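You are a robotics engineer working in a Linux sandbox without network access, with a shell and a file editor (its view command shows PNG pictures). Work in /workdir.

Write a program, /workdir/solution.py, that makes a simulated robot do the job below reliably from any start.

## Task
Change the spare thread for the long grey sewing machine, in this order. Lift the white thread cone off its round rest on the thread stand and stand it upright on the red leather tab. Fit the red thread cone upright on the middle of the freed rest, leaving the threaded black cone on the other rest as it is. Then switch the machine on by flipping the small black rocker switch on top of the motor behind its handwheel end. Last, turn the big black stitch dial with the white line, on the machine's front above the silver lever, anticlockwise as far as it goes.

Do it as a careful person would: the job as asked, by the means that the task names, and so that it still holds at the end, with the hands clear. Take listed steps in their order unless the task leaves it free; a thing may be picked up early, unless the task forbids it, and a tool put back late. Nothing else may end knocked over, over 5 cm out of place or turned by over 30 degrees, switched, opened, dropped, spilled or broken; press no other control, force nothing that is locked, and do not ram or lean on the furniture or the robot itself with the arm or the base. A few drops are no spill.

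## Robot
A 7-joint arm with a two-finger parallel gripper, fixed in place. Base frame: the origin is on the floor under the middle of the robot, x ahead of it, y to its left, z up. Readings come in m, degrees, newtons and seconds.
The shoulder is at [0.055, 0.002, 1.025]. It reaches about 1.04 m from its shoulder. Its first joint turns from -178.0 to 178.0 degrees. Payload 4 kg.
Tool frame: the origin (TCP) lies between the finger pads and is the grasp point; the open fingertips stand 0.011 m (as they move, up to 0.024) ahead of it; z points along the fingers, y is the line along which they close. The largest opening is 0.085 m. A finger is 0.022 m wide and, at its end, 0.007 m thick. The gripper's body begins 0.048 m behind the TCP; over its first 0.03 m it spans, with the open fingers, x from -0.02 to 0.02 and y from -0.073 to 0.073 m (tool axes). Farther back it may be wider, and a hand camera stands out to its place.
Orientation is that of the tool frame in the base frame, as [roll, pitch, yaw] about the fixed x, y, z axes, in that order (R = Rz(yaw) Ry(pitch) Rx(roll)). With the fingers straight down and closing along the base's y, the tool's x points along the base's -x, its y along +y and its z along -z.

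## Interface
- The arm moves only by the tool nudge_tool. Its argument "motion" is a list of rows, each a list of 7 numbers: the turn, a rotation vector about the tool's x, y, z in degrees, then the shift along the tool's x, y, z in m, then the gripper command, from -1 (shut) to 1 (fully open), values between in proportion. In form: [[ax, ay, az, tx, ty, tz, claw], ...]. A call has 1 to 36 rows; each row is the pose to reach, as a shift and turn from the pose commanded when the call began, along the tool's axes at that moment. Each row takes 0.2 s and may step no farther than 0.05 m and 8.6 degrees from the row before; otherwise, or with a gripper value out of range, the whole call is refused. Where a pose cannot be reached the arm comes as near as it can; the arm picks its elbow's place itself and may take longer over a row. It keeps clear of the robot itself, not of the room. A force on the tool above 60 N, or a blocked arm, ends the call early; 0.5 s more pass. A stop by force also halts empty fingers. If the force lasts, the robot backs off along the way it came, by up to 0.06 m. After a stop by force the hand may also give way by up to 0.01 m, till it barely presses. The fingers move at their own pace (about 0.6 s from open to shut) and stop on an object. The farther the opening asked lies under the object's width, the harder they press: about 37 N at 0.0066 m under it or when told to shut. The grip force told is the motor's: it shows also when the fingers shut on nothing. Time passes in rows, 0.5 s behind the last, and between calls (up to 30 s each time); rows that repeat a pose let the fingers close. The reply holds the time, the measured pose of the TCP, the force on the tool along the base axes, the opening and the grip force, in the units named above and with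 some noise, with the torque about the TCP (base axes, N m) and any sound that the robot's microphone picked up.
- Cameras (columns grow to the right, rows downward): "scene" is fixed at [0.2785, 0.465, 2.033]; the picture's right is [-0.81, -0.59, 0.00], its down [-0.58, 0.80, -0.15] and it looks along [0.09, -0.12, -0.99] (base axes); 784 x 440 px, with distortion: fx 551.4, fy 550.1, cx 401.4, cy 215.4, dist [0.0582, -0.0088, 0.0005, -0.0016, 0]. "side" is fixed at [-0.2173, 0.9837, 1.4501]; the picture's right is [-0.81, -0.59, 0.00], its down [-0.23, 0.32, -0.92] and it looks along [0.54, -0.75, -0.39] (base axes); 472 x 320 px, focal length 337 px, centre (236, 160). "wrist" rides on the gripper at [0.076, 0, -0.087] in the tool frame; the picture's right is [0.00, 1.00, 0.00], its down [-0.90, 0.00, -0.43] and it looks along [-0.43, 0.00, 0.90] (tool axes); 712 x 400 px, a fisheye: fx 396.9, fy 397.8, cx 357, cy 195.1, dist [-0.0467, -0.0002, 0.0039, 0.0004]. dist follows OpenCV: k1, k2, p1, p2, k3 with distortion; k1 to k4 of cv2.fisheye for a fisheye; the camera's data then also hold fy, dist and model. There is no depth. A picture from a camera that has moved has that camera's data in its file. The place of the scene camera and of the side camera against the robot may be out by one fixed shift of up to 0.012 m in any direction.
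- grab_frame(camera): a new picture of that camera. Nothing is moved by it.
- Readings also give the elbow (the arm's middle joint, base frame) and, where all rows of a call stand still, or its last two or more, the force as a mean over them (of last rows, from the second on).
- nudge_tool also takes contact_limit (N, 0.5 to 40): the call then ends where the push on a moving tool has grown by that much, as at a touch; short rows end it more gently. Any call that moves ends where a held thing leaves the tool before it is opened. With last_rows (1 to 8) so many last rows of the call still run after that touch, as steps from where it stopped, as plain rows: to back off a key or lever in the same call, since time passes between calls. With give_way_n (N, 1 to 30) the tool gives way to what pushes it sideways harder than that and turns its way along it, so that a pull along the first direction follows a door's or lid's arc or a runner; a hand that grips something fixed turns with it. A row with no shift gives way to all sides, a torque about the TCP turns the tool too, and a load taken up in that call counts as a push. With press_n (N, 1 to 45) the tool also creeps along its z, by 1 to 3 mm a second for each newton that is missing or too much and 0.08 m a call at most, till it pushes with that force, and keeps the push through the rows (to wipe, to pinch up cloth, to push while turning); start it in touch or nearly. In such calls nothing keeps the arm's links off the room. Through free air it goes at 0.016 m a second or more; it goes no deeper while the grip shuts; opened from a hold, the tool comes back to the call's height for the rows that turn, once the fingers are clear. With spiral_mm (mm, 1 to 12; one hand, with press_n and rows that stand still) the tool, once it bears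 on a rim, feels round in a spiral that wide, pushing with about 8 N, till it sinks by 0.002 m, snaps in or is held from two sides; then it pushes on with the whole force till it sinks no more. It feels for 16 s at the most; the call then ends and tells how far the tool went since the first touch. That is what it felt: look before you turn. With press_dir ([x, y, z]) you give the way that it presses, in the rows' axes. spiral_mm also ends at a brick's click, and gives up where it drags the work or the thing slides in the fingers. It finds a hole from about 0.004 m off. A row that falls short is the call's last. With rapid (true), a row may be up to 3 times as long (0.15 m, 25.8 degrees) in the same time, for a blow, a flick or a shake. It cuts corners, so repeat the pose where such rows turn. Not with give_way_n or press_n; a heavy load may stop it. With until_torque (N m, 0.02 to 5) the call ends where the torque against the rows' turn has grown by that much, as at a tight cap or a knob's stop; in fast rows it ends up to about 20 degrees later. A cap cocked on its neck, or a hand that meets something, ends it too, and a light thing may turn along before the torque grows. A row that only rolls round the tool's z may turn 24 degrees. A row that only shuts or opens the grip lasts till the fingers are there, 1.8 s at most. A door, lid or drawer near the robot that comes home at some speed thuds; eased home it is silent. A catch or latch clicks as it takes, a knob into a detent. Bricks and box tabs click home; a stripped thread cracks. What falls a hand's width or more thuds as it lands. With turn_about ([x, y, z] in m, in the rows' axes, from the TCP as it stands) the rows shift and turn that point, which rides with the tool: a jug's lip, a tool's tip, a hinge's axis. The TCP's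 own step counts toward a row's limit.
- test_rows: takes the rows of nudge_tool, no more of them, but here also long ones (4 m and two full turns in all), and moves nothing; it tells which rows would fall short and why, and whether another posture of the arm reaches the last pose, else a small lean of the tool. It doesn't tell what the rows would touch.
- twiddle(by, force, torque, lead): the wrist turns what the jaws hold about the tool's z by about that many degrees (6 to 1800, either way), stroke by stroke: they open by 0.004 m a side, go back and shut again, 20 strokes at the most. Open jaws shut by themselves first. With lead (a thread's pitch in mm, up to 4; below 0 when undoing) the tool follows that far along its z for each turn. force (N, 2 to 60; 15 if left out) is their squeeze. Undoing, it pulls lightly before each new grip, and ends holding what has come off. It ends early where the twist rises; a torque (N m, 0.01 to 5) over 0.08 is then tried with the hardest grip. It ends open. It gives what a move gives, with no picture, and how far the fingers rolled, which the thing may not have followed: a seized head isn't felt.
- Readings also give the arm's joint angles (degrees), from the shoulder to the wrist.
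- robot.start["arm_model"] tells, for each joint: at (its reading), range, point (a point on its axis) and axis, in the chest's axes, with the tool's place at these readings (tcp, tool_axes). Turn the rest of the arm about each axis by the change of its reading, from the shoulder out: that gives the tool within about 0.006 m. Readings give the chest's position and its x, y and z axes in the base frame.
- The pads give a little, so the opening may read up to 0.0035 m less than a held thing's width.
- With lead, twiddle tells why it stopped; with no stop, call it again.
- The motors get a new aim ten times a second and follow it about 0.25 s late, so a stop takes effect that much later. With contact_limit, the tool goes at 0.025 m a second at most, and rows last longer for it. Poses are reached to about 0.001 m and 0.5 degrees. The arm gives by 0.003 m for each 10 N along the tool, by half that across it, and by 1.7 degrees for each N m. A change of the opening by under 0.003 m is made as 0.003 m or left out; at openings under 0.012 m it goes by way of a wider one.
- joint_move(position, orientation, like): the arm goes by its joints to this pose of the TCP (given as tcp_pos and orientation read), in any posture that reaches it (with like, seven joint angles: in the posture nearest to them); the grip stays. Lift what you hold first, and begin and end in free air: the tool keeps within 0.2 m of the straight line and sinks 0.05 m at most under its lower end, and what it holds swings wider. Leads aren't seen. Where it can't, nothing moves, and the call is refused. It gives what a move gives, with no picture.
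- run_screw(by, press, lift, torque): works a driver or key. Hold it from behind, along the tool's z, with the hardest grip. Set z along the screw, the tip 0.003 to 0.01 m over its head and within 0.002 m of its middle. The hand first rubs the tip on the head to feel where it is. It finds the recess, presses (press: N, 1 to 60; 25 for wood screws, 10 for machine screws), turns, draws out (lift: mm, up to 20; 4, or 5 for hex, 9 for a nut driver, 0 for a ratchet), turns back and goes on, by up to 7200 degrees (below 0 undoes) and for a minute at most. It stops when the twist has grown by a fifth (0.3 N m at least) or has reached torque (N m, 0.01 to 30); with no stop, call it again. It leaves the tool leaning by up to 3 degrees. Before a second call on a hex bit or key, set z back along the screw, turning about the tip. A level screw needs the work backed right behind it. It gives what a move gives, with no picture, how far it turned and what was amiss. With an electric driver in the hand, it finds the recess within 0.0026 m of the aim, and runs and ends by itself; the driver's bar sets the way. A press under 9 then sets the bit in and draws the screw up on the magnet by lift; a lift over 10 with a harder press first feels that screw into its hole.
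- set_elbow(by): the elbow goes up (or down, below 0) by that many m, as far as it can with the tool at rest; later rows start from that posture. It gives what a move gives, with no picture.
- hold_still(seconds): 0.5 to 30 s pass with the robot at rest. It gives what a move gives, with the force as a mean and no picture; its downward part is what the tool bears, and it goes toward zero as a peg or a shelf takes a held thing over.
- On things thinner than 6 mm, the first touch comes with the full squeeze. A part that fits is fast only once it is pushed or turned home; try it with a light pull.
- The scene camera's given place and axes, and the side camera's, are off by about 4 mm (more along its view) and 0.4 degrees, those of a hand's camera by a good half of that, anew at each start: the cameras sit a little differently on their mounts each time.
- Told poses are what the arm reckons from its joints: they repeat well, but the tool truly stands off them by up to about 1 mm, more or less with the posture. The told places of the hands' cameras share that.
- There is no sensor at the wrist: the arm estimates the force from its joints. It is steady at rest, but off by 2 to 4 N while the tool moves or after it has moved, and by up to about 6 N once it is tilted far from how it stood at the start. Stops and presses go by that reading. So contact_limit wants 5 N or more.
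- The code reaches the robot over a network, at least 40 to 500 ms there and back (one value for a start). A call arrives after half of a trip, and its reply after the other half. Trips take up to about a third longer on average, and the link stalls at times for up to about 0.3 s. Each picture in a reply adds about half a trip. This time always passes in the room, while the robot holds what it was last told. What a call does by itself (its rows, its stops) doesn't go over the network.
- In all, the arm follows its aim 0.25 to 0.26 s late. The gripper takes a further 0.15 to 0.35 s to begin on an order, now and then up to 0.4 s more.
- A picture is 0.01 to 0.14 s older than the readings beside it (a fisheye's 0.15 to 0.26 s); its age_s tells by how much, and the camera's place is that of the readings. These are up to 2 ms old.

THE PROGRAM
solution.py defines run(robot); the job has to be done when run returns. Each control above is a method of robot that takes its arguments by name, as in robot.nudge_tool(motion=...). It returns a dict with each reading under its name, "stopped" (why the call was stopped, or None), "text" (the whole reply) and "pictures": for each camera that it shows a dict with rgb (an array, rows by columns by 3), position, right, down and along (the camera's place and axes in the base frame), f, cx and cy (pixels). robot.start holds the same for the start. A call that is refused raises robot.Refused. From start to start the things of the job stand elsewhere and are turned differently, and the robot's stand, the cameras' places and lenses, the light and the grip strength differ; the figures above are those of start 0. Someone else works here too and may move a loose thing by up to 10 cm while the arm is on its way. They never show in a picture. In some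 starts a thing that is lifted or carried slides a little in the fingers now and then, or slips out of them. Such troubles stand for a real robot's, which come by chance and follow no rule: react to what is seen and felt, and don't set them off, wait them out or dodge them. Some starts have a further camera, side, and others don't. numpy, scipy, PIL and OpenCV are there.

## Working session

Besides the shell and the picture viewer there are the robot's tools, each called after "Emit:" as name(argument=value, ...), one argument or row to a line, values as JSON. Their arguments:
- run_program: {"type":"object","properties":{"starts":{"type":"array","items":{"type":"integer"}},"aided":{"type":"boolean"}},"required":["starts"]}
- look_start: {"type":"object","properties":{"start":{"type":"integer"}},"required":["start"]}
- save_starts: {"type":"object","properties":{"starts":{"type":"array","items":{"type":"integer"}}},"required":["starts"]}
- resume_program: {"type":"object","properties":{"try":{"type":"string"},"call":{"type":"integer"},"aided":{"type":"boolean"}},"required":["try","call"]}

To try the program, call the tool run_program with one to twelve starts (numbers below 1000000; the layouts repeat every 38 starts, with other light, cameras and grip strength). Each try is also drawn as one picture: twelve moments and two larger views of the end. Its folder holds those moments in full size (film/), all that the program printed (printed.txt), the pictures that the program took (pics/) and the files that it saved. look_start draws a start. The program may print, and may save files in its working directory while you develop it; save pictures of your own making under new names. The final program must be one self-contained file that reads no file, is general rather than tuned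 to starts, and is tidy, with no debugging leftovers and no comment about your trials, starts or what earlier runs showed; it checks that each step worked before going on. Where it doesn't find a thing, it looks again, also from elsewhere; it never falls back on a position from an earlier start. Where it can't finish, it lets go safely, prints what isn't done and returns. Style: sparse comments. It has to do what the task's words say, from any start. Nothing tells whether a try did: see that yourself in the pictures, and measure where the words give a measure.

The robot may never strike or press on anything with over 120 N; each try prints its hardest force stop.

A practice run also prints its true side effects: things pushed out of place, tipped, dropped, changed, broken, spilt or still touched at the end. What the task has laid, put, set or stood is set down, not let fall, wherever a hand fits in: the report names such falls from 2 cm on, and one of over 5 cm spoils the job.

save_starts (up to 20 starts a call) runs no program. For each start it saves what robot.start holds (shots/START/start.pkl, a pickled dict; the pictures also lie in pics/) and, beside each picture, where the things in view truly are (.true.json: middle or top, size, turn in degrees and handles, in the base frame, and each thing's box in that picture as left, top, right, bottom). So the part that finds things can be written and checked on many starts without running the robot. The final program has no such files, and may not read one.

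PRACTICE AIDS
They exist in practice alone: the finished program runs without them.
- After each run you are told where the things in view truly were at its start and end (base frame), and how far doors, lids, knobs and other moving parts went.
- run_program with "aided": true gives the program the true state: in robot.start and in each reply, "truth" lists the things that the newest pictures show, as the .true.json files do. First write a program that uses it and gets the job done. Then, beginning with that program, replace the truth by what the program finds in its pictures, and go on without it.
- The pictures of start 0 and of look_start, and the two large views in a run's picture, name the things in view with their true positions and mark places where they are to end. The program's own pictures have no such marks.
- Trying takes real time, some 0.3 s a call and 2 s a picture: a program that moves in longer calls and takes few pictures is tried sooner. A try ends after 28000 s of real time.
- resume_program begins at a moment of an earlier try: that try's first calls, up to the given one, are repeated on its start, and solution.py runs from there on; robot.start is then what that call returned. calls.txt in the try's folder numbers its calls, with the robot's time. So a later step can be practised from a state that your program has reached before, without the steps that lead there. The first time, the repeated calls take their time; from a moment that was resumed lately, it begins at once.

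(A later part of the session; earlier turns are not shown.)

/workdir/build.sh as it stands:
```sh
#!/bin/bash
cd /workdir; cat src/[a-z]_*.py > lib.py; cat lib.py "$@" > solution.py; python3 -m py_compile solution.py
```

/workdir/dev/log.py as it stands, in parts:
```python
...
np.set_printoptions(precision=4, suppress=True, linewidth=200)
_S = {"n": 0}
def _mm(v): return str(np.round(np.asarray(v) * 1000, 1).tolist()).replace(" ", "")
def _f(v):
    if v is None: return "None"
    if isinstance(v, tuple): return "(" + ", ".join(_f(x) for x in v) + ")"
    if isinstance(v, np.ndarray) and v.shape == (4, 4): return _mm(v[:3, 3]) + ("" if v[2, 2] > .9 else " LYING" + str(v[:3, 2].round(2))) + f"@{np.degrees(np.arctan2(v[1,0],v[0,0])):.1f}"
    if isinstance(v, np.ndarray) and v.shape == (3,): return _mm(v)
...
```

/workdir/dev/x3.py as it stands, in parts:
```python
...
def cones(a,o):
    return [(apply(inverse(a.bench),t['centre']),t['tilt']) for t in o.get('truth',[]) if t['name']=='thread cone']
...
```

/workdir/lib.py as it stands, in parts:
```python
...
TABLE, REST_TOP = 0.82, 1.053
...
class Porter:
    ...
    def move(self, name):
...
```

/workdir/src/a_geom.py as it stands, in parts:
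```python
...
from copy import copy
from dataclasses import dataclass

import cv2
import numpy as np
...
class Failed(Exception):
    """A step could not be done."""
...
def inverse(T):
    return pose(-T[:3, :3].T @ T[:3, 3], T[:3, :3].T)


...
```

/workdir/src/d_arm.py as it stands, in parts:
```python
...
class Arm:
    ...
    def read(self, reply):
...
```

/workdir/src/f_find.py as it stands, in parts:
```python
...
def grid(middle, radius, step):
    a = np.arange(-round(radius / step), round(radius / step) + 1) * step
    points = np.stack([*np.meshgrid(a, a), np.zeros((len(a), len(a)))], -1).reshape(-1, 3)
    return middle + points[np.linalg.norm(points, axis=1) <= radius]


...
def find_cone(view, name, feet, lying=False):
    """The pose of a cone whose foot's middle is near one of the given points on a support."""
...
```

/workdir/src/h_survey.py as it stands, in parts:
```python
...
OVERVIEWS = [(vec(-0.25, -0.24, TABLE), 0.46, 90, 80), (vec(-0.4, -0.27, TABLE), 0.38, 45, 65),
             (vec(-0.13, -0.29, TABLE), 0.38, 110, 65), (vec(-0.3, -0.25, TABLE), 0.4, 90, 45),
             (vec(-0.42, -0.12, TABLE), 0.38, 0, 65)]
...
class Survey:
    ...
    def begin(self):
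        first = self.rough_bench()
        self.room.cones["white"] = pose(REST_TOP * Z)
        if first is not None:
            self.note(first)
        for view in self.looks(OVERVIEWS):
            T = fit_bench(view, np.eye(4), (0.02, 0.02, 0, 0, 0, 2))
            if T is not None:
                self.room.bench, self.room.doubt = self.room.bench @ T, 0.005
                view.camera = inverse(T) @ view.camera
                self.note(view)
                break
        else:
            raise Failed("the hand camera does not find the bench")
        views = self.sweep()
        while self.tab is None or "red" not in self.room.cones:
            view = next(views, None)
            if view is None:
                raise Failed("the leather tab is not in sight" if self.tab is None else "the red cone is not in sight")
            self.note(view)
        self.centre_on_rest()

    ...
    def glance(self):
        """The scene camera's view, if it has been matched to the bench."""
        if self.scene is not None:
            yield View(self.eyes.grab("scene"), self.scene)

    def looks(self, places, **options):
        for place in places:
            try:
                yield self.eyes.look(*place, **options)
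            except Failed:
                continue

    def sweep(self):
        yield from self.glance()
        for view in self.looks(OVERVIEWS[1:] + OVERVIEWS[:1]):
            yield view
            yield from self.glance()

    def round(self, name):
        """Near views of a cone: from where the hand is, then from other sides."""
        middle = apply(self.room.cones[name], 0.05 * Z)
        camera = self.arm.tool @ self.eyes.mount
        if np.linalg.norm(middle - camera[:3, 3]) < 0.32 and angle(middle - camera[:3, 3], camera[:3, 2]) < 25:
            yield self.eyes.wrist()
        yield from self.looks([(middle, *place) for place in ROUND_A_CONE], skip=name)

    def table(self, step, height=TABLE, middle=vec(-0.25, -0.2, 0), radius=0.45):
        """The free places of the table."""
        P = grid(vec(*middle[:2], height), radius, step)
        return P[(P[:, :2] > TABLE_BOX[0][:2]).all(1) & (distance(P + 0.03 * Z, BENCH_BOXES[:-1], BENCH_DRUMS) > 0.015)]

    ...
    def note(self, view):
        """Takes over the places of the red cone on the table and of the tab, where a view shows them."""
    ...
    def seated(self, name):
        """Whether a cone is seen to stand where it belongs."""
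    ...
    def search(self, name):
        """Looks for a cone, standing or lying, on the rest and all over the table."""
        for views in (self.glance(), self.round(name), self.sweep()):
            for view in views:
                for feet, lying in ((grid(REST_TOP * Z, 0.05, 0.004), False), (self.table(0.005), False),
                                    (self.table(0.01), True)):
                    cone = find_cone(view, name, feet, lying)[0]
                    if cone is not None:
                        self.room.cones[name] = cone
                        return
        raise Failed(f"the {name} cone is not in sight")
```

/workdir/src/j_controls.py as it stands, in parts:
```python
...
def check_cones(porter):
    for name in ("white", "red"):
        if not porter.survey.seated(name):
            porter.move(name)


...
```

View /workdir/runs/009_start2/film.png

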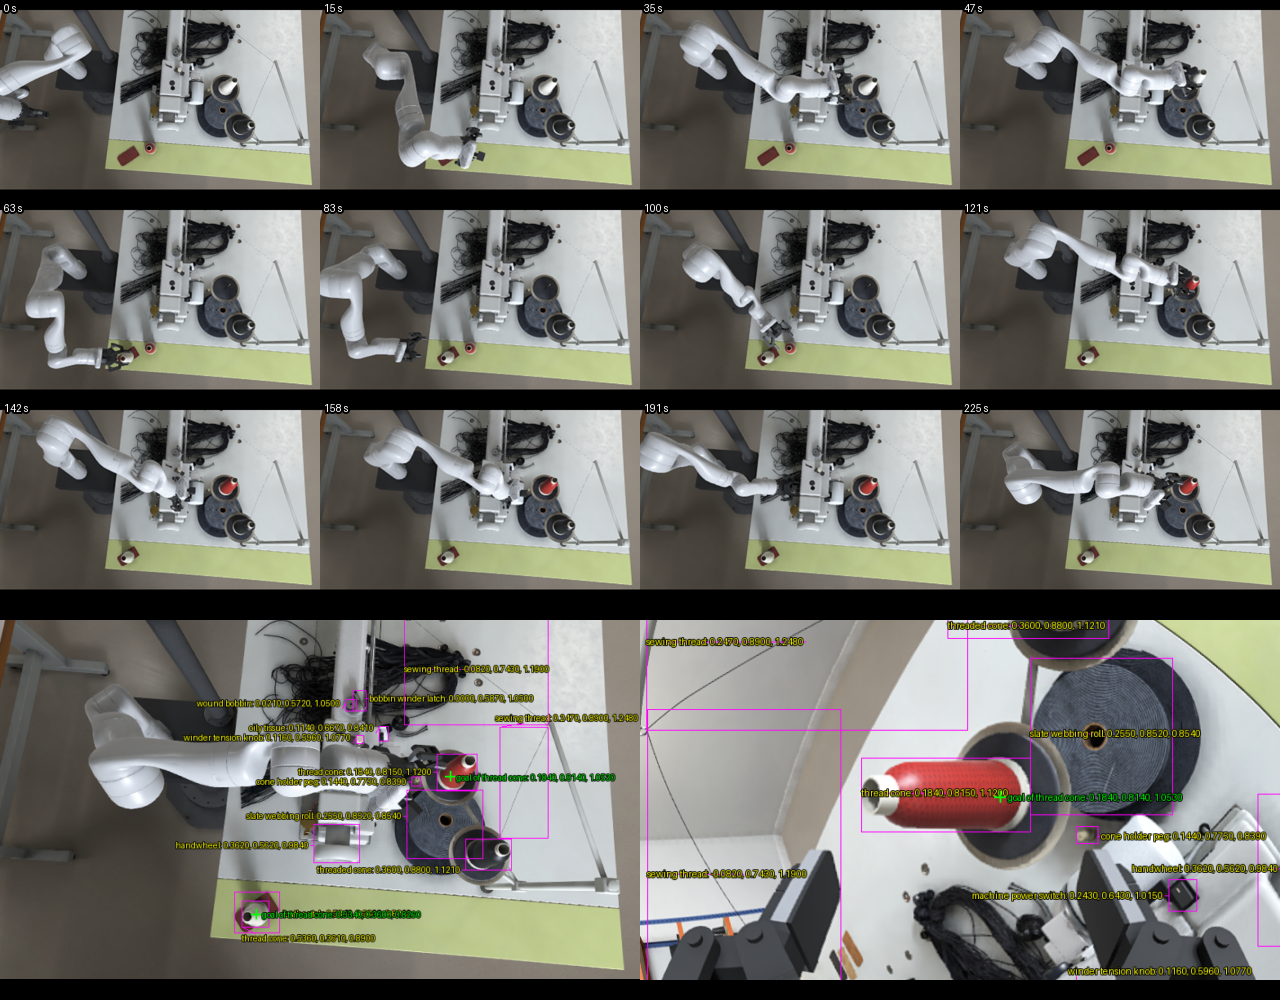

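```bash
cd /workdir && python3 - <<'E'
p='src/h_survey.py'; s=open(p).read()
s=s.replace('''                view.camera = inverse(T) @ view.camera
                self.note(view)
                break
        else:
            raise Failed("the hand camera does not find the bench")
        views = self.sweep()
        while self.tab is None or "red" not in self.room.cones:
''','''                view.camera = inverse(T) @ view.camera
                break
        else:
            raise Failed("the hand camera does not find the bench")
        views = chain([view], self.sweep())
        while self.tab is None or "red" not in self.room.cones:
''')
s=s.replace('''        for views in (self.glance(), self.round(name), self.sweep()):
            for view in views:
                for feet, lying in ((grid(REST_TOP * Z, 0.05, 0.004), False), (self.table(0.005), False),
                                    (self.table(0.01), True)):
                    cone = find_cone(view, name, feet, lying)[0]
                    if cone is not None:
                        self.room.cones[name] = cone
                        return
''','''        places = ((grid(REST_TOP * Z, 0.05, 0.004), False), (self.table(0.005), False), (self.table(0.01), True))
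        for view in chain(self.glance(), self.round(name), self.sweep()):
            for feet, lying in places:
                cone = find_cone(view, name, feet, lying)[0]
                if cone is not None:
                    self.room.cones[name] = cone
                    return
''')
open(p,'w').write(s)
p='src/a_geom.py'; s=open(p).read()
s=s.replace('from dataclasses import dataclass\n','from dataclasses import dataclass\nfrom itertools import chain\n')
open(p,'w').write(s)
p='src/j_controls.py'; s=open(p).read()
s=s.replace('''    for name in ("white", "red"):
        if not porter.survey.seated(name):
            porter.move(name)
''','''    for name in ("red", "white"):
        if not porter.survey.seated(name):
            porter.move(name)
    next(porter.survey.looks(OVERVIEWS), None)
''')
open(p,'w').write(s)
p='dev/log.py'; s=open(p).read()
s=s.replace('_S = {"n": 0}\n','''_S = {"n": 0}
import builtins
def print(*a):
    with open("log.txt", "a") as f: builtins.print(*a, file=f)
    if a and str(a[0]).startswith(("Stopped", "All steps")): builtins.print(*a)
''')
s=s.replace('[:110]','[:200]')
open(p,'w').write(s)
E
./build.sh dev/log.py
```

```text
(no output)
```

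Emit:
run_program(
  starts=[0,1,3,4,5,6,7,8],
  aided=true,
)

```text
start 0: the program ran to its end; ended at 310 s after 147 calls; force stops 0; side effects: none; picture: runs/010_start0/film.png
truly, at the start (base frame, m): thread cone middle [0.564, 0.516, 1.12], turned 90.0 degrees; leather tab middle [0.076, 0.313, 0.821], turned -74.0 degrees; thread cone middle [0.3, 0.141, 0.887], turned 169.0 degrees; free spool rest top [0.564, 0.516, 1.053], turned 90.0 degrees; machine power switch middle [0.393, 0.457, 1.015], turned to -12.0 degrees (shut -12.0, open 12.0); stitch length dial middle [0.248, 0.525, 0.925], turned to 60.0 degrees (shut 0.0, open 120.0); handwheel middle [0.312, 0.338, 0.984], turned to 0.0 degrees (shut 0.0, open 360.0); threaded cone middle [0.63, 0.34, 1.121], turned 90.0 degrees
truly, at the end (base frame, m): thread cone middle [0.08, 0.31, 0.89], turned -154.0 degrees; leather tab middle [0.076, 0.313, 0.821], turned -74.0 degrees; thread cone middle [0.564, 0.517, 1.12], turned 93.0 degrees; free spool rest top [0.564, 0.516, 1.053], turned 90.0 degrees; machine power switch middle [0.393, 0.457, 1.015], turned to 12.0 degrees (shut -12.0, open 12.0); stitch length dial middle [0.248, 0.525, 0.925], turned to 0.3 degrees (shut 0.0, open 120.0); handwheel middle [0.312, 0.338, 0.984], turned to 0.0 degrees (shut 0.0, open 360.0); threaded cone middle [0.63, 0.34, 1.121], turned 90.0 degrees; oil reservoir lid middle [0.233, 0.415, 0.886], turned to -0.0 degrees (shut 0.0, open 110.0); winder tension knob middle [0.346, 0.584, 1.077], turned to 90.0 degrees (shut 0.0, open 180.0); sewing thread middle [0.64, 0.453, 1.248]
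truly, parts that move: machine power switch turns from -12 (shut) to 12 (open) degrees: -12 at the start, -12 to 12 on the way, 12 at the end; stitch length dial turns from 0 (shut) to 120 (open) degrees: 60 at the start, 0.3 to 60 on the way, 0.3 at the end; handwheel turns from 0 (shut) to 360 (open) degrees: 0 at the start, 0 to 0 on the way, 0 at the end; oil reservoir lid turns from 0 (shut) to 110 (open) degrees: -0 at the start, -0 to -0 on the way, -0 at the end; winder tension knob turns from 0 (shut) to 180 (open) degrees: 90 at the start, 90 to 90 on the way, 90 at the end; reverse lever turns from 0 (shut) to 22 (open) degrees: -0 at the start, -0 to -0 on the way, -0 at the end; bobbin winder latch turns from 0 (shut) to 46 (open) degrees: 0 at the start, 0 to 0 on the way, 0 at the end
All steps are done.

start 1: the program ran to its end; ended at 258 s after 124 calls; force stops 0; side effects: none; picture: runs/010_start1/film.png
truly, at the start (base frame, m): thread cone middle [0.614, 0.566, 1.12], turned 90.0 degrees; leather tab middle [0.212, 0.309, 0.821], turned -130.0 degrees; thread cone middle [0.23, 0.186, 0.887], turned -136.0 degrees; free spool rest top [0.614, 0.566, 1.053], turned 90.0 degrees; machine power switch middle [0.443, 0.507, 1.015], turned to -12.0 degrees (shut -12.0, open 12.0); stitch length dial middle [0.298, 0.575, 0.925], turned to 60.0 degrees (shut 0.0, open 120.0); handwheel middle [0.362, 0.388, 0.984], turned to 0.0 degrees (shut 0.0, open 360.0); winder tension knob middle [0.396, 0.634, 1.077], turned to 90.0 degrees (shut 0.0, open 180.0); oil reservoir lid middle [0.283, 0.465, 0.886], turned to -0.0 degrees (shut 0.0, open 110.0)
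truly, at the end (base frame, m): thread cone middle [0.213, 0.307, 0.89], turned 45.0 degrees; leather tab middle [0.212, 0.309, 0.821], turned -130.0 degrees; thread cone middle [0.613, 0.564, 1.12], turned 133.0 degrees; free spool rest top [0.614, 0.566, 1.053], turned 90.0 degrees; machine power switch middle [0.443, 0.507, 1.015], turned to -12.0 degrees (shut -12.0, open 12.0); stitch length dial middle [0.298, 0.575, 0.925], turned to 0.0 degrees (shut 0.0, open 120.0); handwheel middle [0.362, 0.388, 0.984], turned to 0.0 degrees (shut 0.0, open 360.0); oil reservoir lid middle [0.283, 0.465, 0.886], turned to -0.0 degrees (shut 0.0, open 110.0); threaded cone middle [0.68, 0.39, 1.121], turned 90.0 degrees; winder tension knob middle [0.396, 0.634, 1.077], turned to 90.0 degrees (shut 0.0, open 180.0); reverse lever middle [0.278, 0.575, 0.871], turned to -0.0 degrees (shut 0.0, open 22.0); sewing thread middle [0.69, 0.503, 1.248]
truly, parts that move: machine power switch turns from -12 (shut) to 12 (open) degrees: -12 at the start, -12 to 12 on the way, -12 at the end; stitch length dial turns from 0 (shut) to 120 (open) degrees: 60 at the start, 0 to 60.1 on the way, 0 at the end; handwheel turns from 0 (shut) to 360 (open) degrees: 0 at the start, 0 to 0 on the way, 0 at the end; winder tension knob turns from 0 (shut) to 180 (open) degrees: 90 at the start, 90 to 90 on the way, 90 at the end; oil reservoir lid turns from 0 (shut) to 110 (open) degrees: -0 at the start, -0 to -0 on the way, -0 at the end; bobbin winder latch turns from 0 (shut) to 46 (open) degrees: 0 at the start, 0 to 0 on the way, 0 at the end; reverse lever turns from 0 (shut) to 22 (open) degrees: -0 at the start, -0 to -0 on the way, -0 at the end
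All steps are done.

start 3: the program ran to its end; ended at 231 s after 127 calls; force stops 1, the hardest at 60 N; side effects: none; picture: runs/010_start3/film.png
truly, at the start (base frame, m): thread cone middle [0.614, 0.516, 1.12], turned 90.0 degrees; leather tab middle [0.147, 0.243, 0.821], turned 19.0 degrees; thread cone middle [0.414, 0.23, 0.887], turned -119.0 degrees; free spool rest top [0.614, 0.516, 1.053], turned 90.0 degrees; machine power switch middle [0.443, 0.457, 1.015], turned to -12.0 degrees (shut -12.0, open 12.0); stitch length dial middle [0.298, 0.525, 0.925], turned to 60.0 degrees (shut 0.0, open 120.0); handwheel middle [0.362, 0.338, 0.984], turned to 0.0 degrees (shut 0.0, open 360.0)
truly, at the end (base frame, m): thread cone middle [0.146, 0.243, 0.89], turned 176.0 degrees; leather tab middle [0.147, 0.243, 0.821], turned 19.0 degrees; thread cone middle [0.615, 0.516, 1.12], turned -179.0 degrees; free spool rest top [0.614, 0.516, 1.053], turned 90.0 degrees; machine power switch middle [0.443, 0.457, 1.015], turned to 12.0 degrees (shut -12.0, open 12.0); stitch length dial middle [0.298, 0.525, 0.925], turned to 0.0 degrees (shut 0.0, open 120.0); handwheel middle [0.362, 0.338, 0.984], turned to 0.0 degrees (shut 0.0, open 360.0); threaded cone middle [0.68, 0.34, 1.121], turned 90.0 degrees; oil reservoir lid middle [0.283, 0.415, 0.886], turned to -0.0 degrees (shut 0.0, open 110.0); winder tension knob middle [0.396, 0.584, 1.077], turned to 90.0 degrees (shut 0.0, open 180.0); sewing thread middle [0.69, 0.453, 1.248]
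truly, parts that move: machine power switch turns from -12 (shut) to 12 (open) degrees: -12 at the start, -12 to 12 on the way, 12 at the end; stitch length dial turns from 0 (shut) to 120 (open) degrees: 60 at the start, -0 to 60 on the way, 0 at the end; handwheel turns from 0 (shut) to 360 (open) degrees: 0 at the start, 0 to 0 on the way, 0 at the end; oil reservoir lid turns from 0 (shut) to 110 (open) degrees: -0 at the start, -0 to -0 on the way, -0 at the end; winder tension knob turns from 0 (shut) to 180 (open) degrees: 90 at the start, 90 to 90 on the way, 90 at the end; bobbin winder latch turns from 0 (shut) to 46 (open) degrees: 0 at the start, 0 to 0 on the way, 0 at the end; reverse lever turns from 0 (shut) to 22 (open) degrees: -0 at the start, -0 to -0 on the way, -0 at the end
All steps are done.

start 4: the program ran to its end; ended at 198 s after 111 calls; force stops 0; side effects: none; picture: runs/010_start4/film.png
truly, at the start (base frame, m): thread cone middle [0.614, 0.516, 1.12], turned 90.0 degrees; leather tab middle [0.175, 0.361, 0.821], turned -3.0 degrees; thread cone middle [0.58, 0.174, 0.887], turned 154.0 degrees; free spool rest top [0.614, 0.516, 1.053], turned 90.0 degrees; machine power switch middle [0.443, 0.457, 1.015], turned to -12.0 degrees (shut -12.0, open 12.0); stitch length dial middle [0.298, 0.525, 0.925], turned to 60.0 degrees (shut 0.0, open 120.0); handwheel middle [0.362, 0.338, 0.984], turned to 0.0 degrees (shut 0.0, open 360.0)
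truly, at the end (base frame, m): thread cone middle [0.174, 0.363, 0.89], turned 150.0 degrees; leather tab middle [0.175, 0.361, 0.821], turned -3.0 degrees; thread cone middle [0.616, 0.514, 1.12], turned 117.0 degrees; free spool rest top [0.614, 0.516, 1.053], turned 90.0 degrees; machine power switch middle [0.443, 0.457, 1.015], turned to 12.0 degrees (shut -12.0, open 12.0); stitch length dial middle [0.298, 0.525, 0.925], turned to 0.1 degrees (shut 0.0, open 120.0); handwheel middle [0.362, 0.338, 0.984], turned to 0.0 degrees (shut 0.0, open 360.0); threaded cone middle [0.68, 0.34, 1.121], turned 90.0 degrees; oil reservoir lid middle [0.283, 0.415, 0.886], turned to -0.0 degrees (shut 0.0, open 110.0); winder tension knob middle [0.396, 0.584, 1.077], turned to 90.0 degrees (shut 0.0, open 180.0); sewing thread middle [0.69, 0.453, 1.248]
truly, parts that move: machine power switch turns from -12 (shut) to 12 (open) degrees: -12 at the start, -12 to 12 on the way, 12 at the end; stitch length dial turns from 0 (shut) to 120 (open) degrees: 60 at the start, 0.1 to 60.1 on the way, 0.1 at the end; handwheel turns from 0 (shut) to 360 (open) degrees: 0 at the start, 0 to 0 on the way, 0 at the end; oil reservoir lid turns from 0 (shut) to 110 (open) degrees: -0 at the start, -0 to -0 on the way, -0 at the end; winder tension knob turns from 0 (shut) to 180 (open) degrees: 90 at the start, 90 to 90 on the way, 90 at the end; reverse lever turns from 0 (shut) to 22 (open) degrees: -0 at the start, -0 to -0 on the way, -0 at the end; bobbin winder latch turns from 0 (shut) to 46 (open) degrees: 0 at the start, 0 to 0 on the way, 0 at the end
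All steps are done.

start 5: the program ran to its end; ended at 312 s after 194 calls; force stops 0; side effects: none; picture: runs/010_start5/film.png
truly, at the start (base frame, m): thread cone middle [0.799, -0.211, 1.12], turned 45.0 degrees; leather tab middle [0.234, -0.131, 0.821], turned -113.0 degrees; thread cone middle [0.505, -0.448, 0.887], turned -170.0 degrees; free spool rest top [0.799, -0.211, 1.053], turned 45.0 degrees; machine power switch middle [0.636, -0.131, 1.015], turned to -12.0 degrees (shut -12.0, open 12.0); stitch length dial middle [0.582, 0.019, 0.925], turned to 60.0 degrees (shut 0.0, open 120.0); handwheel middle [0.495, -0.159, 0.984], turned to 0.0 degrees (shut 0.0, open 360.0)
truly, at the end (base frame, m): thread cone middle [0.236, -0.13, 0.89], turned -46.0 degrees; leather tab middle [0.234, -0.131, 0.821], turned -113.0 degrees; thread cone middle [0.801, -0.213, 1.12], turned 175.0 degrees; free spool rest top [0.799, -0.211, 1.053], turned 45.0 degrees; machine power switch middle [0.637, -0.132, 1.015], turned to 12.0 degrees (shut -12.0, open 12.0); stitch length dial middle [0.582, 0.019, 0.925], turned to -0.0 degrees (shut 0.0, open 120.0); handwheel middle [0.495, -0.159, 0.984], turned to 0.0 degrees (shut 0.0, open 360.0); oil reservoir lid middle [0.493, -0.048, 0.886], turned to -0.0 degrees (shut 0.0, open 110.0); threaded cone middle [0.721, -0.382, 1.121], turned 45.0 degrees; winder tension knob middle [0.693, -0.008, 1.077], turned to 90.0 degrees (shut 0.0, open 180.0); reverse lever middle [0.568, 0.033, 0.871], turned to -0.0 degrees (shut 0.0, open 22.0); sewing thread middle [0.808, -0.309, 1.248]
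truly, parts that move: machine power switch turns from -12 (shut) to 12 (open) degrees: -12 at the start, -12 to 12 on the way, 12 at the end; stitch length dial turns from 0 (shut) to 120 (open) degrees: 60 at the start, -0 to 60.3 on the way, -0 at the end; handwheel turns from 0 (shut) to 360 (open) degrees: 0 at the start, 0 to 0 on the way, 0 at the end; oil reservoir lid turns from 0 (shut) to 110 (open) degrees: -0 at the start, -0 to -0 on the way, -0 at the end; winder tension knob turns from 0 (shut) to 180 (open) degrees: 90 at the start, 90 to 90 on the way, 90 at the end; reverse lever turns from 0 (shut) to 22 (open) degrees: -0 at the start, -0 to -0 on the way, -0 at the end; bobbin winder latch turns from 0 (shut) to 46 (open) degrees: 0 at the start, 0 to 0 on the way, 0 at the end
All steps are done.

start 6: the program ran to its end; ended at 218 s after 117 calls; force stops 0; side effects: none; picture: runs/010_start6/film.png
truly, at the start (base frame, m): thread cone middle [0.564, 0.566, 1.12], turned 90.0 degrees; leather tab middle [0.044, 0.43, 0.821], turned -145.0 degrees; thread cone middle [0.518, 0.228, 0.887], turned 29.0 degrees; free spool rest top [0.564, 0.566, 1.053], turned 90.0 degrees; machine power switch middle [0.392, 0.507, 1.015], turned to -12.0 degrees (shut -12.0, open 12.0); stitch length dial middle [0.248, 0.575, 0.925], turned to 60.0 degrees (shut 0.0, open 120.0); handwheel middle [0.312, 0.388, 0.984], turned to 0.0 degrees (shut 0.0, open 360.0); threaded cone middle [0.63, 0.39, 1.121], turned 90.0 degrees
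truly, at the end (base frame, m): thread cone middle [0.042, 0.431, 0.89], turned 162.0 degrees; leather tab middle [0.044, 0.43, 0.821], turned -145.0 degrees; thread cone middle [0.564, 0.566, 1.12], turned -16.0 degrees; free spool rest top [0.564, 0.566, 1.053], turned 90.0 degrees; machine power switch middle [0.393, 0.507, 1.015], turned to 12.0 degrees (shut -12.0, open 12.0); stitch length dial middle [0.248, 0.575, 0.925], turned to -0.0 degrees (shut 0.0, open 120.0); handwheel middle [0.312, 0.388, 0.984], turned to 0.0 degrees (shut 0.0, open 360.0); threaded cone middle [0.63, 0.39, 1.121], turned 90.0 degrees; oil reservoir lid middle [0.233, 0.465, 0.886], turned to -0.0 degrees (shut 0.0, open 110.0); winder tension knob middle [0.346, 0.635, 1.077], turned to 90.0 degrees (shut 0.0, open 180.0); sewing thread middle [0.64, 0.503, 1.248]
truly, parts that move: machine power switch turns from -12 (shut) to 12 (open) degrees: -12 at the start, -12 to 12 on the way, 12 at the end; stitch length dial turns from 0 (shut) to 120 (open) degrees: 60 at the start, 0 to 60.1 on the way, -0 at the end; handwheel turns from 0 (shut) to 360 (open) degrees: 0 at the start, 0 to 0 on the way, 0 at the end; oil reservoir lid turns from 0 (shut) to 110 (open) degrees: -0 at the start, -0 to -0 on the way, -0 at the end; winder tension knob turns from 0 (shut) to 180 (open) degrees: 90 at the start, 90 to 90 on the way, 90 at the end; bobbin winder latch turns from 0 (shut) to 46 (open) degrees: 0 at the start, 0 to 0 on the way, 0 at the end; reverse lever turns from 0 (shut) to 22 (open) degrees: -0 at the start, -0 to -0 on the way, -0 at the end
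All steps are done.

start 7: the program ran to its end; ended at 246 s after 143 calls; force stops 0; side effects: none; picture: runs/010_start7/film.png
truly, at the start (base frame, m): thread cone middle [0.564, 0.566, 1.12], turned 90.0 degrees; leather tab middle [0.288, 0.254, 0.821], turned 102.0 degrees; thread cone middle [0.406, 0.24, 0.887], turned -158.0 degrees; free spool rest top [0.564, 0.566, 1.053], turned 90.0 degrees; machine power switch middle [0.392, 0.507, 1.015], turned to -12.0 degrees (shut -12.0, open 12.0); stitch length dial middle [0.248, 0.575, 0.925], turned to 60.0 degrees (shut 0.0, open 120.0); handwheel middle [0.312, 0.388, 0.984], turned to 0.0 degrees (shut 0.0, open 360.0); threaded cone middle [0.63, 0.39, 1.121], turned 90.0 degrees
truly, at the end (base frame, m): thread cone middle [0.29, 0.256, 0.89], turned 50.0 degrees; leather tab middle [0.287, 0.254, 0.821], turned 102.0 degrees; thread cone middle [0.563, 0.569, 1.12], turned 129.0 degrees; free spool rest top [0.564, 0.566, 1.053], turned 90.0 degrees; machine power switch middle [0.393, 0.507, 1.015], turned to 12.0 degrees (shut -12.0, open 12.0); stitch length dial middle [0.248, 0.575, 0.925], turned to 0.1 degrees (shut 0.0, open 120.0); handwheel middle [0.312, 0.388, 0.984], turned to 0.0 degrees (shut 0.0, open 360.0); threaded cone middle [0.63, 0.39, 1.121], turned 90.0 degrees; oil reservoir lid middle [0.233, 0.465, 0.886], turned to -0.0 degrees (shut 0.0, open 110.0); winder tension knob middle [0.346, 0.635, 1.077], turned to 90.0 degrees (shut 0.0, open 180.0); sewing thread middle [0.64, 0.503, 1.248]
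truly, parts that move: machine power switch turns from -12 (shut) to 12 (open) degrees: -12 at the start, -12 to 12 on the way, 12 at the end; stitch length dial turns from 0 (shut) to 120 (open) degrees: 60 at the start, 0.1 to 60.1 on the way, 0.1 at the end; handwheel turns from 0 (shut) to 360 (open) degrees: 0 at the start, 0 to 0 on the way, 0 at the end; oil reservoir lid turns from 0 (shut) to 110 (open) degrees: -0 at the start, -0 to -0 on the way, -0 at the end; winder tension knob turns from 0 (shut) to 180 (open) degrees: 90 at the start, 90 to 90 on the way, 90 at the end; bobbin winder latch turns from 0 (shut) to 46 (open) degrees: 0 at the start, 0 to 0 on the way, 0 at the end; reverse lever turns from 0 (shut) to 22 (open) degrees: -0 at the start, -0 to -0 on the way, -0 at the end
All steps are done.

start 8: the program ran to its end; ended at 207 s after 115 calls; force stops 0; side effects: none; picture: runs/010_start8/film.png
truly, at the start (base frame, m): thread cone middle [0.184, 0.814, 1.12], turned -180.0 degrees; leather tab middle [0.511, 0.503, 0.821], turned 88.0 degrees; thread cone middle [0.379, 0.494, 0.887], turned 42.0 degrees; free spool rest top [0.184, 0.814, 1.053], turned -180.0 degrees; machine power switch middle [0.243, 0.643, 1.015], turned to -12.0 degrees (shut -12.0, open 12.0); stitch length dial middle [0.175, 0.498, 0.925], turned to 60.0 degrees (shut 0.0, open 120.0)
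truly, at the end (base frame, m): thread cone middle [0.514, 0.505, 0.89], turned 180.0 degrees; leather tab middle [0.511, 0.503, 0.821], turned 88.0 degrees; thread cone middle [0.185, 0.813, 1.12], turned 27.0 degrees; free spool rest top [0.184, 0.814, 1.053], turned -180.0 degrees; machine power switch middle [0.243, 0.643, 1.015], turned to 12.0 degrees (shut -12.0, open 12.0); stitch length dial middle [0.175, 0.498, 0.925], turned to -0.0 degrees (shut 0.0, open 120.0); handwheel middle [0.362, 0.562, 0.984], turned to 0.0 degrees (shut 0.0, open 360.0); oil reservoir lid middle [0.285, 0.483, 0.886], turned to -0.0 degrees (shut 0.0, open 110.0); winder tension knob middle [0.116, 0.596, 1.077], turned to 90.0 degrees (shut 0.0, open 180.0); threaded cone middle [0.36, 0.88, 1.121], turned 180.0 degrees; reverse lever middle [0.175, 0.478, 0.871], turned to -0.0 degrees (shut 0.0, open 22.0); sewing thread middle [0.247, 0.89, 1.248]
truly, parts that move: machine power switch turns from -12 (shut) to 12 (open) degrees: -12 at the start, -12 to 12 on the way, 12 at the end; stitch length dial turns from 0 (shut) to 120 (open) degrees: 60 at the start, -0 to 60 on the way, -0 at the end; handwheel turns from 0 (shut) to 360 (open) degrees: 0 at the start, 0 to 0 on the way, 0 at the end; oil reservoir lid turns from 0 (shut) to 110 (open) degrees: -0 at the start, -0 to -0 on the way, -0 at the end; winder tension knob turns from 0 (shut) to 180 (open) degrees: 90 at the start, 90 to 90 on the way, 90 at the end; reverse lever turns from 0 (shut) to 22 (open) degrees: -0 at the start, -0 to -0 on the way, -0 at the end; bobbin winder latch turns from 0 (shut) to 46 (open) degrees: 0 at the start, 0 to 0 on the way, 0 at the end
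All steps are done.
```

```bash
cd /workdir; for s in 1 3; do echo "== $s"; sed -n '/switch_on/,/check_cones/p' runs/010_start$s/log.txt | cut -c1-330; done; echo; grep -h -B3 -A3 "60\b.*N\|above" runs/010_start3/log.txt | cut -c1-300 | head -30; for s in 0 1 3 4 5 6 7 8; do echo $s $(grep click runs/010_start$s/log.txt | cut -c1-120); done
```

```text
== 1
 141.3 > switch_on 
 147.3   travel len 0.9 legs 2 to [-172.1,-89.5,1071.7] z [-0.    0.43 -0.9 ] = True [0.0s]
 148.9   find_rocker wrist12 = [-170.2,-57.7,1013.0] [0.1s]
 158.1   travel len 1.5 legs 2 to [-166.0,-57.6,1104.0] z [ 0.34  0.   -0.94] = True [0.0s]
 183.5   *  ['heard: click'] F [5.6, 1.7, 19.5] M [-0.28, -0.01, -0.06] z 1.0367
 185.7   *  ['heard: click'] F [1.2, 1.8, -1.0] M [0.01, 0.16, -0.27] z 1.1039
 188.2 > turn_dial 
 193.5   travel len 1.3 legs 2 to [-384.4,8.5,984.7] z [ 0.65  0.   -0.76] = True [0.0s]
 195.0   find_dial wrist13 = [-325.0,10.8,925.4] [0.0s]
 195.0   read_dial wrist13 = -0.27 [0.0s]
 203.7   travel len 0.9 legs 1 to [-399.3,-2.9,943.7] z [ 0.97  0.15 -0.21] = True [0.0s]
 216.0   * stopped in row 12: the torque grew by the amount asked; the commanded pose is now the measured one [] F [2.6, -2.3, 1.6] M [0.1, 0.37, 0.12] z 0.9295
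 224.5   travel len 0.8 legs 1 to [-384.3,8.0,984.4] z [ 0.65 -0.   -0.76] = True [0.0s]
 226.1   find_dial wrist14 = [-325.0,10.5,925.3] [0.0s]
 226.1   read_dial wrist14 = 61.70 [0.0s]
 226.1 > check_cones 
== 3
 125.5 > switch_on 
 130.0   travel len 0.8 legs 1 to [-173.0,-91.2,1073.5] z [ 0.    0.43 -0.9 ] = True [0.0s]
 131.2   find_rocker wrist12 = [-170.9,-58.7,1013.0] [0.1s]
 136.7   travel len 1.1 legs 1 to [-166.3,-58.5,1103.3] z [ 0.34 -0.   -0.94] = True [0.0s]
 154.7   * stopped in row 1: the force on the tool passed its limit at 60 N (the readings are from after the stop); the commanded pose is now the measured one ['heard: click'] F [2.6, 1.5, 3.3] M [0.05, -0.19, -0.04] z 1.0395
 158.1 > turn_dial 
 163.7   travel len 1.3 legs 3 to [-385.3,7.3,986.6] z [ 0.65 -0.   -0.76] = True [0.0s]
 164.9   find_dial wrist13 = [-325.0,9.0,925.7] [0.1s]
 164.9   read_dial wrist13 = 0.33 [0.0s]
 172.2   travel len 1.1 legs 1 to [-399.4,-4.0,944.4] z [ 0.97  0.14 -0.21] = True [0.0s]
 183.9   * stopped in row 13: the torque grew by the amount asked; the commanded pose is now the measured one [] F [0.5, -2.2, -1.3] M [0.08, -0.1, 0.36] z 0.93
 191.2   travel len 0.9 legs 1 to [-385.8,7.4,987.8] z [ 0.65 -0.   -0.76] = True [0.0s]
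 192.3   find_dial wrist14 = [-325.0,9.4,925.6] [0.0s]
 192.3   read_dial wrist14 = 59.73 [0.0s]
 192.3 > check_cones 

  49.5 > put 
  54.7   * gap 0.0469 -> 0.046
  59.6   travel len 2.2 legs 4 to [-467.2,-272.2,972.8] z [-0.75  0.44 -0.5 ] = True [0.0s]
  60.7   find_cone wrist06 red = (None, 0.55) [0.0s]
  60.7   find_tab wrist06 = None [0.0s]
  60.7   find_cone scene07 red = ([-200.6,-285.6,820.0]@0.0, 0.78) [0.4s]
  60.7   find_tab scene07 = [-467.5,-272.4,823.0]@109.4 [0.0s]
  72.2   * stopped in row 17: the force on the tool changed by as much as was asked; the commanded pose now lies on the row's line, as far along as the tool got [] F [-4.0, -0.4, 0.9] M [0.13, -0.66, -0.66] z 0.8739
--
 130.0   travel len 0.8 legs 1 to [-173.0,-91.2,1073.5] z [ 0.    0.43 -0.9 ] = True [0.0s]
 131.2   find_rocker wrist12 = [-170.9,-58.7,1013.0] [0.1s]
 136.7   travel len 1.1 legs 1 to [-166.3,-58.5,1103.3] z [ 0.34 -0.   -0.94] = True [0.0s]
 154.7   * stopped in row 1: the force on the tool passed its limit at 60 N (the readings are from after the stop); the commanded pose is now the measured one ['heard: click'] F [2.6, 1.5, 3.3] M [0.05, -0.19, -0.04] z 1.0395
 158.1 > turn_dial 
 163.7   travel len 1.3 legs 3 to [-385.3,7.3,986.6] z [ 0.65 -0.   -0.76] = True [0.0s]
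 164.9   find_dial wrist13 = [-325.0,9.0,925.7] [0.1s]
0 226.1 __pycache__ build.sh dev lib.py pics runs shots solution.py src start0 v ['heard: click'] F [0.2, 2.5, 8.6] M [-0.38, 0.04, -0.01] z 1.0424
1 183.5 __pycache__ build.sh dev lib.py pics runs shots solution.py src start0 v ['heard: click'] F [5.6, 1.7, 19.5] M [-0.28, -0.01, -0.06] z 1.0367 185.7 __pycache__ build.sh dev lib.py pics runs shots solution.py src start0 v ['heard: click'] F [1.2, 1.8, -1.0] M [0.01, 0.16, -0.27] z 1.1039
3 154.7 __pycache__ build.sh dev lib.py pics runs shots solution.py src start0 v stopped in row 1: the force on the tool passed its limit at 60 N (the readings are from after the stop); the
4 124.2 __pycache__ build.sh dev lib.py pics runs shots solution.py src start0 v ['heard: click'] F [0.1, 0.5, 6.9] M [-0.18, -0.17, 0.14] z 1.0428
5 233.1 __pycache__ build.sh dev lib.py pics runs shots solution.py src start0 v ['heard: click'] F [0.6, -0.1, 7.1] M [0.01, 0.07, -0.12] z 1.0423
6 135.0 __pycache__ build.sh dev lib.py pics runs shots solution.py src start0 v ['heard: click'] F [2.4, -0.3, 8.6] M [-0.04, -0.01, -0.04] z 1.0428
7 176.7 __pycache__ build.sh dev lib.py pics runs shots solution.py src start0 v ['heard: click'] F [1.5, 0.8, 5.8] M [-0.08, 0.09, 0.11] z 1.044
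8 135.8 __pycache__ build.sh dev lib.py pics runs shots solution.py src start0 v ['heard: click'] F [-0.5, 0.1, 10.2] M [0.02, -0.27, -0.06] z 1.0403
```

```bash
cd /workdir && cat > dev/brief.sh <<'E'
#!/bin/bash
# brief.sh run_dir
grep -v "find_tab\|fit_bench\|find_rest\|find_cone\|find_dial\|find_rocker" runs/$1/log.txt | sed 's/the force on the tool changed by as much as was asked.*\[\]/touch/; s/the torque grew.*\[\]/torque/; s/ = True \[.*//; s/ \[[0-9.]*s\]//' | cut -c1-${2:-150}
E
chmod +x dev/brief.sh; dev/brief.sh 010_start0; echo; dev/brief.sh 010_start5
```

```text
  20.5   travel len 3.9 legs 3 to [-249.3,-329.8,1156.1] z [-0.    0.58 -0.81]
  31.4   travel len 2.7 legs 3 to [-27.6,-106.1,1232.1] z [ 0.22  0.8  -0.57]
  32.8 bench [564.0,516.9,0.0]@0.2 tab in base [75.8,313.2,823.0]@16.7 red in base [300.1,142.1,820.0]@0.2
  32.8 > pick white
  60.6   travel len 6.0 legs 4 to [-61.6,-61.6,1152.5] z [ 0.61  0.61 -0.5 ]
  70.6   hold gap 0.0484 force 35.7 in tool [-44.0,-0.0,25.2] = None
  74.4   * gap 0.0484 -> 0.0481
  74.4 > put 
  77.4   * gap 0.0481 -> 0.0473
  80.0   * gap 0.0473 -> 0.0468
  80.0   travel len 2.2 legs 3 to [-505.8,38.6,1160.5] z [-0.47  0.73 -0.5 ] = False
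  83.0   * gap 0.0468 -> 0.046
  83.0   travel len 1.3 legs 1 to [-488.9,-202.4,976.0] z [-0.75  0.44 -0.5 ]
  97.7   * stopped in row 19: touch F [-0.2, 0.3, -0.1] M [-0.02, -0.02, 0.18] z 0.8811
  97.7   lower spot [-488.7,-202.3,823.0] foot [-488.3,-202.5,814.4]@104.8 F [-0.2  0.3 -0.1]
 105.3   seated white
 105.3 > pick red
 117.6   travel len 1.7 legs 3 to [-203.6,-435.3,919.5] z [-0.62  0.61 -0.5 ]
 128.1   hold gap 0.0536 force 36.9 in tool [-43.1,-0.1,26.1] = None
 131.7 > put 
 141.0   travel len 2.1 legs 2 to [-0.6,-0.4,1203.9] z [ 0.44  0.74 -0.5 ]
 152.5   * stopped in row 15: touch F [-2.7, 0.2, 0.2] M [-0.15, -0.39, -0.22] z 1.1034
 152.5   lower spot [0.0,0.0,1053.0] foot [-0.5,0.0,1053.0]@-75.1 F [-2.7  0.2  0.2]
 160.0   seated red
 160.0 > switch_on 
 164.9   travel len 0.9 legs 1 to [-170.4,-89.2,1069.9] z [ 0.    0.43 -0.9 ]
 174.8   travel len 1.4 legs 2 to [-166.8,-59.3,1104.0] z [ 0.34 -0.   -0.94]
 207.8   travel len 0.9 legs 1 to [-154.7,-67.1,1075.5] z [-0.2   0.12 -0.97]
 215.1   travel len 0.6 legs 1 to [-163.2,-59.4,1106.0] z [ 0.34 -0.   -0.94]
 226.1   *  ['heard: click'] F [0.2, 2.5, 8.6] M [-0.38, 0.04, -0.01] z 1.0424
 230.1 > turn_dial 
 237.1   travel len 1.5 legs 3 to [-382.7,10.0,984.3] z [ 0.65 -0.   -0.76]
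 238.5   read_dial wrist14 = 0.04
 248.2   travel len 1.0 legs 1 to [-392.8,-21.9,955.5] z [ 0.86  0.35 -0.36]
 260.4   * stopped in row 12: torque F [-1.4, 3.2, 0.8] M [-0.05, -0.42, -0.64] z 0.9332
 268.5   travel len 0.6 legs 1 to [-382.7,9.8,985.1] z [ 0.65 -0.   -0.76]
 269.9   read_dial wrist15 = 60.93
 269.9 > check_cones 
 281.2   travel len 2.1 legs 3 to [-31.3,-85.5,1247.7] z [ 0.43  0.45 -0.78]
 282.6   seated red
 296.0   travel len 3.2 legs 2 to [-486.4,-262.6,1031.7] z [-0.    0.08 -1.  ]
 297.4   seated white
 308.1   travel len 1.9 legs 1 to [-248.6,-331.0,1156.7] z [ 0.    0.58 -0.81]
All steps are done.

   4.7   travel len 0.8 legs 1 to [-249.1,-267.3,1165.6] z [ 0.   -0.27 -0.96]
  12.0   travel len 1.1 legs 1 to [-33.1,-82.0,1246.3] z [ 0.43  0.45 -0.78]
  13.1 bench [798.8,-211.2,0.0]@-45.0 tab in base [233.0,-130.3,823.0]@-23.6 red in base [500.4,-447.9,820.0]@-45.0
  13.1 > pick white
  24.0   travel len 2.9 legs 3 to [-87.8,-0.1,1153.5] z [ 0.86 -0.   -0.5 ]
  31.4   hold gap 0.049 force 24.9 in tool [-43.6,-0.1,23.9] = None
  34.9 > put 
  40.6   travel len 1.9 legs 2 to [-457.6,-343.7,972.5] z [-0.   -0.87 -0.5 ]
  51.7   * stopped in row 13: touch F [-2.7, -0.9, 2.1] M [0.45, -0.3, 0.5] z 0.873
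  51.7   lower spot [-457.4,-342.8,823.0] foot [-456.5,-343.2,823.3]@-90.2 F [-1.3 -2.5  2.1]
  57.9   seated white = False
  57.9 > pick white
  62.6   travel len 0.0 legs 1 to [-457.2,-258.0,921.5] z [-0.   -0.87 -0.5 ]
  70.2   hold gap 0.049 force 24.2 in tool [-43.2,0.0,24.8] = None
  73.4 > put 
  74.7   travel len 0.1 legs 1 to [-471.6,-374.6,972.8] z [-0.   -0.86 -0.5 ]
  86.1   * stopped in row 14: touch F [-2.8, -0.9, 1.6] M [0.31, -0.3, 0.49] z 0.8712
  86.1   lower spot [-471.5,-374.2,823.0] foot [-471.9,-374.7,821.4]@0.0 F [-1.3 -2.6  1.6]
  92.3   seated white = False
  92.3 > pick white
  97.2   travel len 0.0 legs 1 to [-472.1,-289.0,921.3] z [ 0.   -0.86 -0.5 ]
 105.0   hold gap 0.049 force 23.6 in tool [-44.1,-0.2,25.7] = None
 108.2 > put 
 109.6   travel len 0.1 legs 1 to [-456.1,-340.8,973.8] z [-0.01 -0.87 -0.5 ]
 120.8   * stopped in row 14: touch F [-3.1, -2.3, 1.4] M [0.39, -0.26, 0.37] z 0.8722
 120.8   lower spot [-456.2,-341.2,823.0] foot [-456.2,-341.2,821.2]@-0.0 F [-0.6 -3.8  1.4]
 131.6   travel len 1.7 legs 1 to [-455.4,-395.3,1031.4] z [ 0.    0.08 -1.  ]
 132.7   seated white
 132.7 > pick red
 146.3   travel len 3.2 legs 1 to [-65.8,-461.6,920.4] z [ 0.22  0.84 -0.5 ]
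 154.1   hold gap 0.0513 force 24.3 in tool [-43.4,-0.2,25.1] = None
 157.2 > put 
 164.1   travel len 1.8 legs 3 to [-0.6,-0.0,1202.9] z [ 0.43  0.75 -0.5 ]
 173.8   * stopped in row 15: touch F [0.7, -1.7, -2.3] M [0.13, -0.43, 0.01] z 1.1033
 173.8   lower spot [0.0,0.0,1053.0] foot [1.3,0.1,1053.2]@-14.9 F [ 1.7 -0.7 -2.3]
 179.9   seated red
 179.9 > switch_on 
 183.8   travel len 0.7 legs 1 to [-171.8,-92.5,1068.9] z [-0.    0.43 -0.9 ]
 192.0   travel len 0.9 legs 2 to [-166.3,-59.0,1103.9] z [ 0.34  0.   -0.94]
 219.2   travel len 1.0 legs 2 to [-204.5,-58.3,1068.2] z [ 0.43  0.   -0.9 ]
 224.4   travel len 0.4 legs 1 to [-163.1,-57.7,1105.1] z [ 0.34 -0.   -0.94]
 233.1   *  ['heard: click'] F [0.6, -0.1, 7.1] M [0.01, 0.07, -0.12] z 1.0423
 236.5 > turn_dial 
 245.1   travel len 1.8 legs 2 to [-380.3,8.1,985.9] z [ 0.65  0.   -0.76]
 246.2   read_dial wrist25 = -0.63
 266.2   travel len 6.0 legs 5 to [-399.8,0.9,945.4] z [ 0.97  0.11 -0.23]
 287.1   travel len 1.0 legs 1 to [-380.1,8.2,986.2] z [ 0.65  0.   -0.76]
 288.1   read_dial wrist26 = 61.16
 288.1 > check_cones 
 297.8   travel len 3.2 legs 3 to [-31.6,-81.9,1247.2] z [ 0.43  0.46 -0.78]
 298.9   seated red
 304.9   travel len 2.1 legs 1 to [-456.5,-393.5,1030.8] z [ 0.    0.07 -1.  ]
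 306.0   seated white
 311.3   travel len 0.8 legs 1 to [-283.5,-298.1,1160.7] z [ 0.43  0.15 -0.89]
All steps are done.
```

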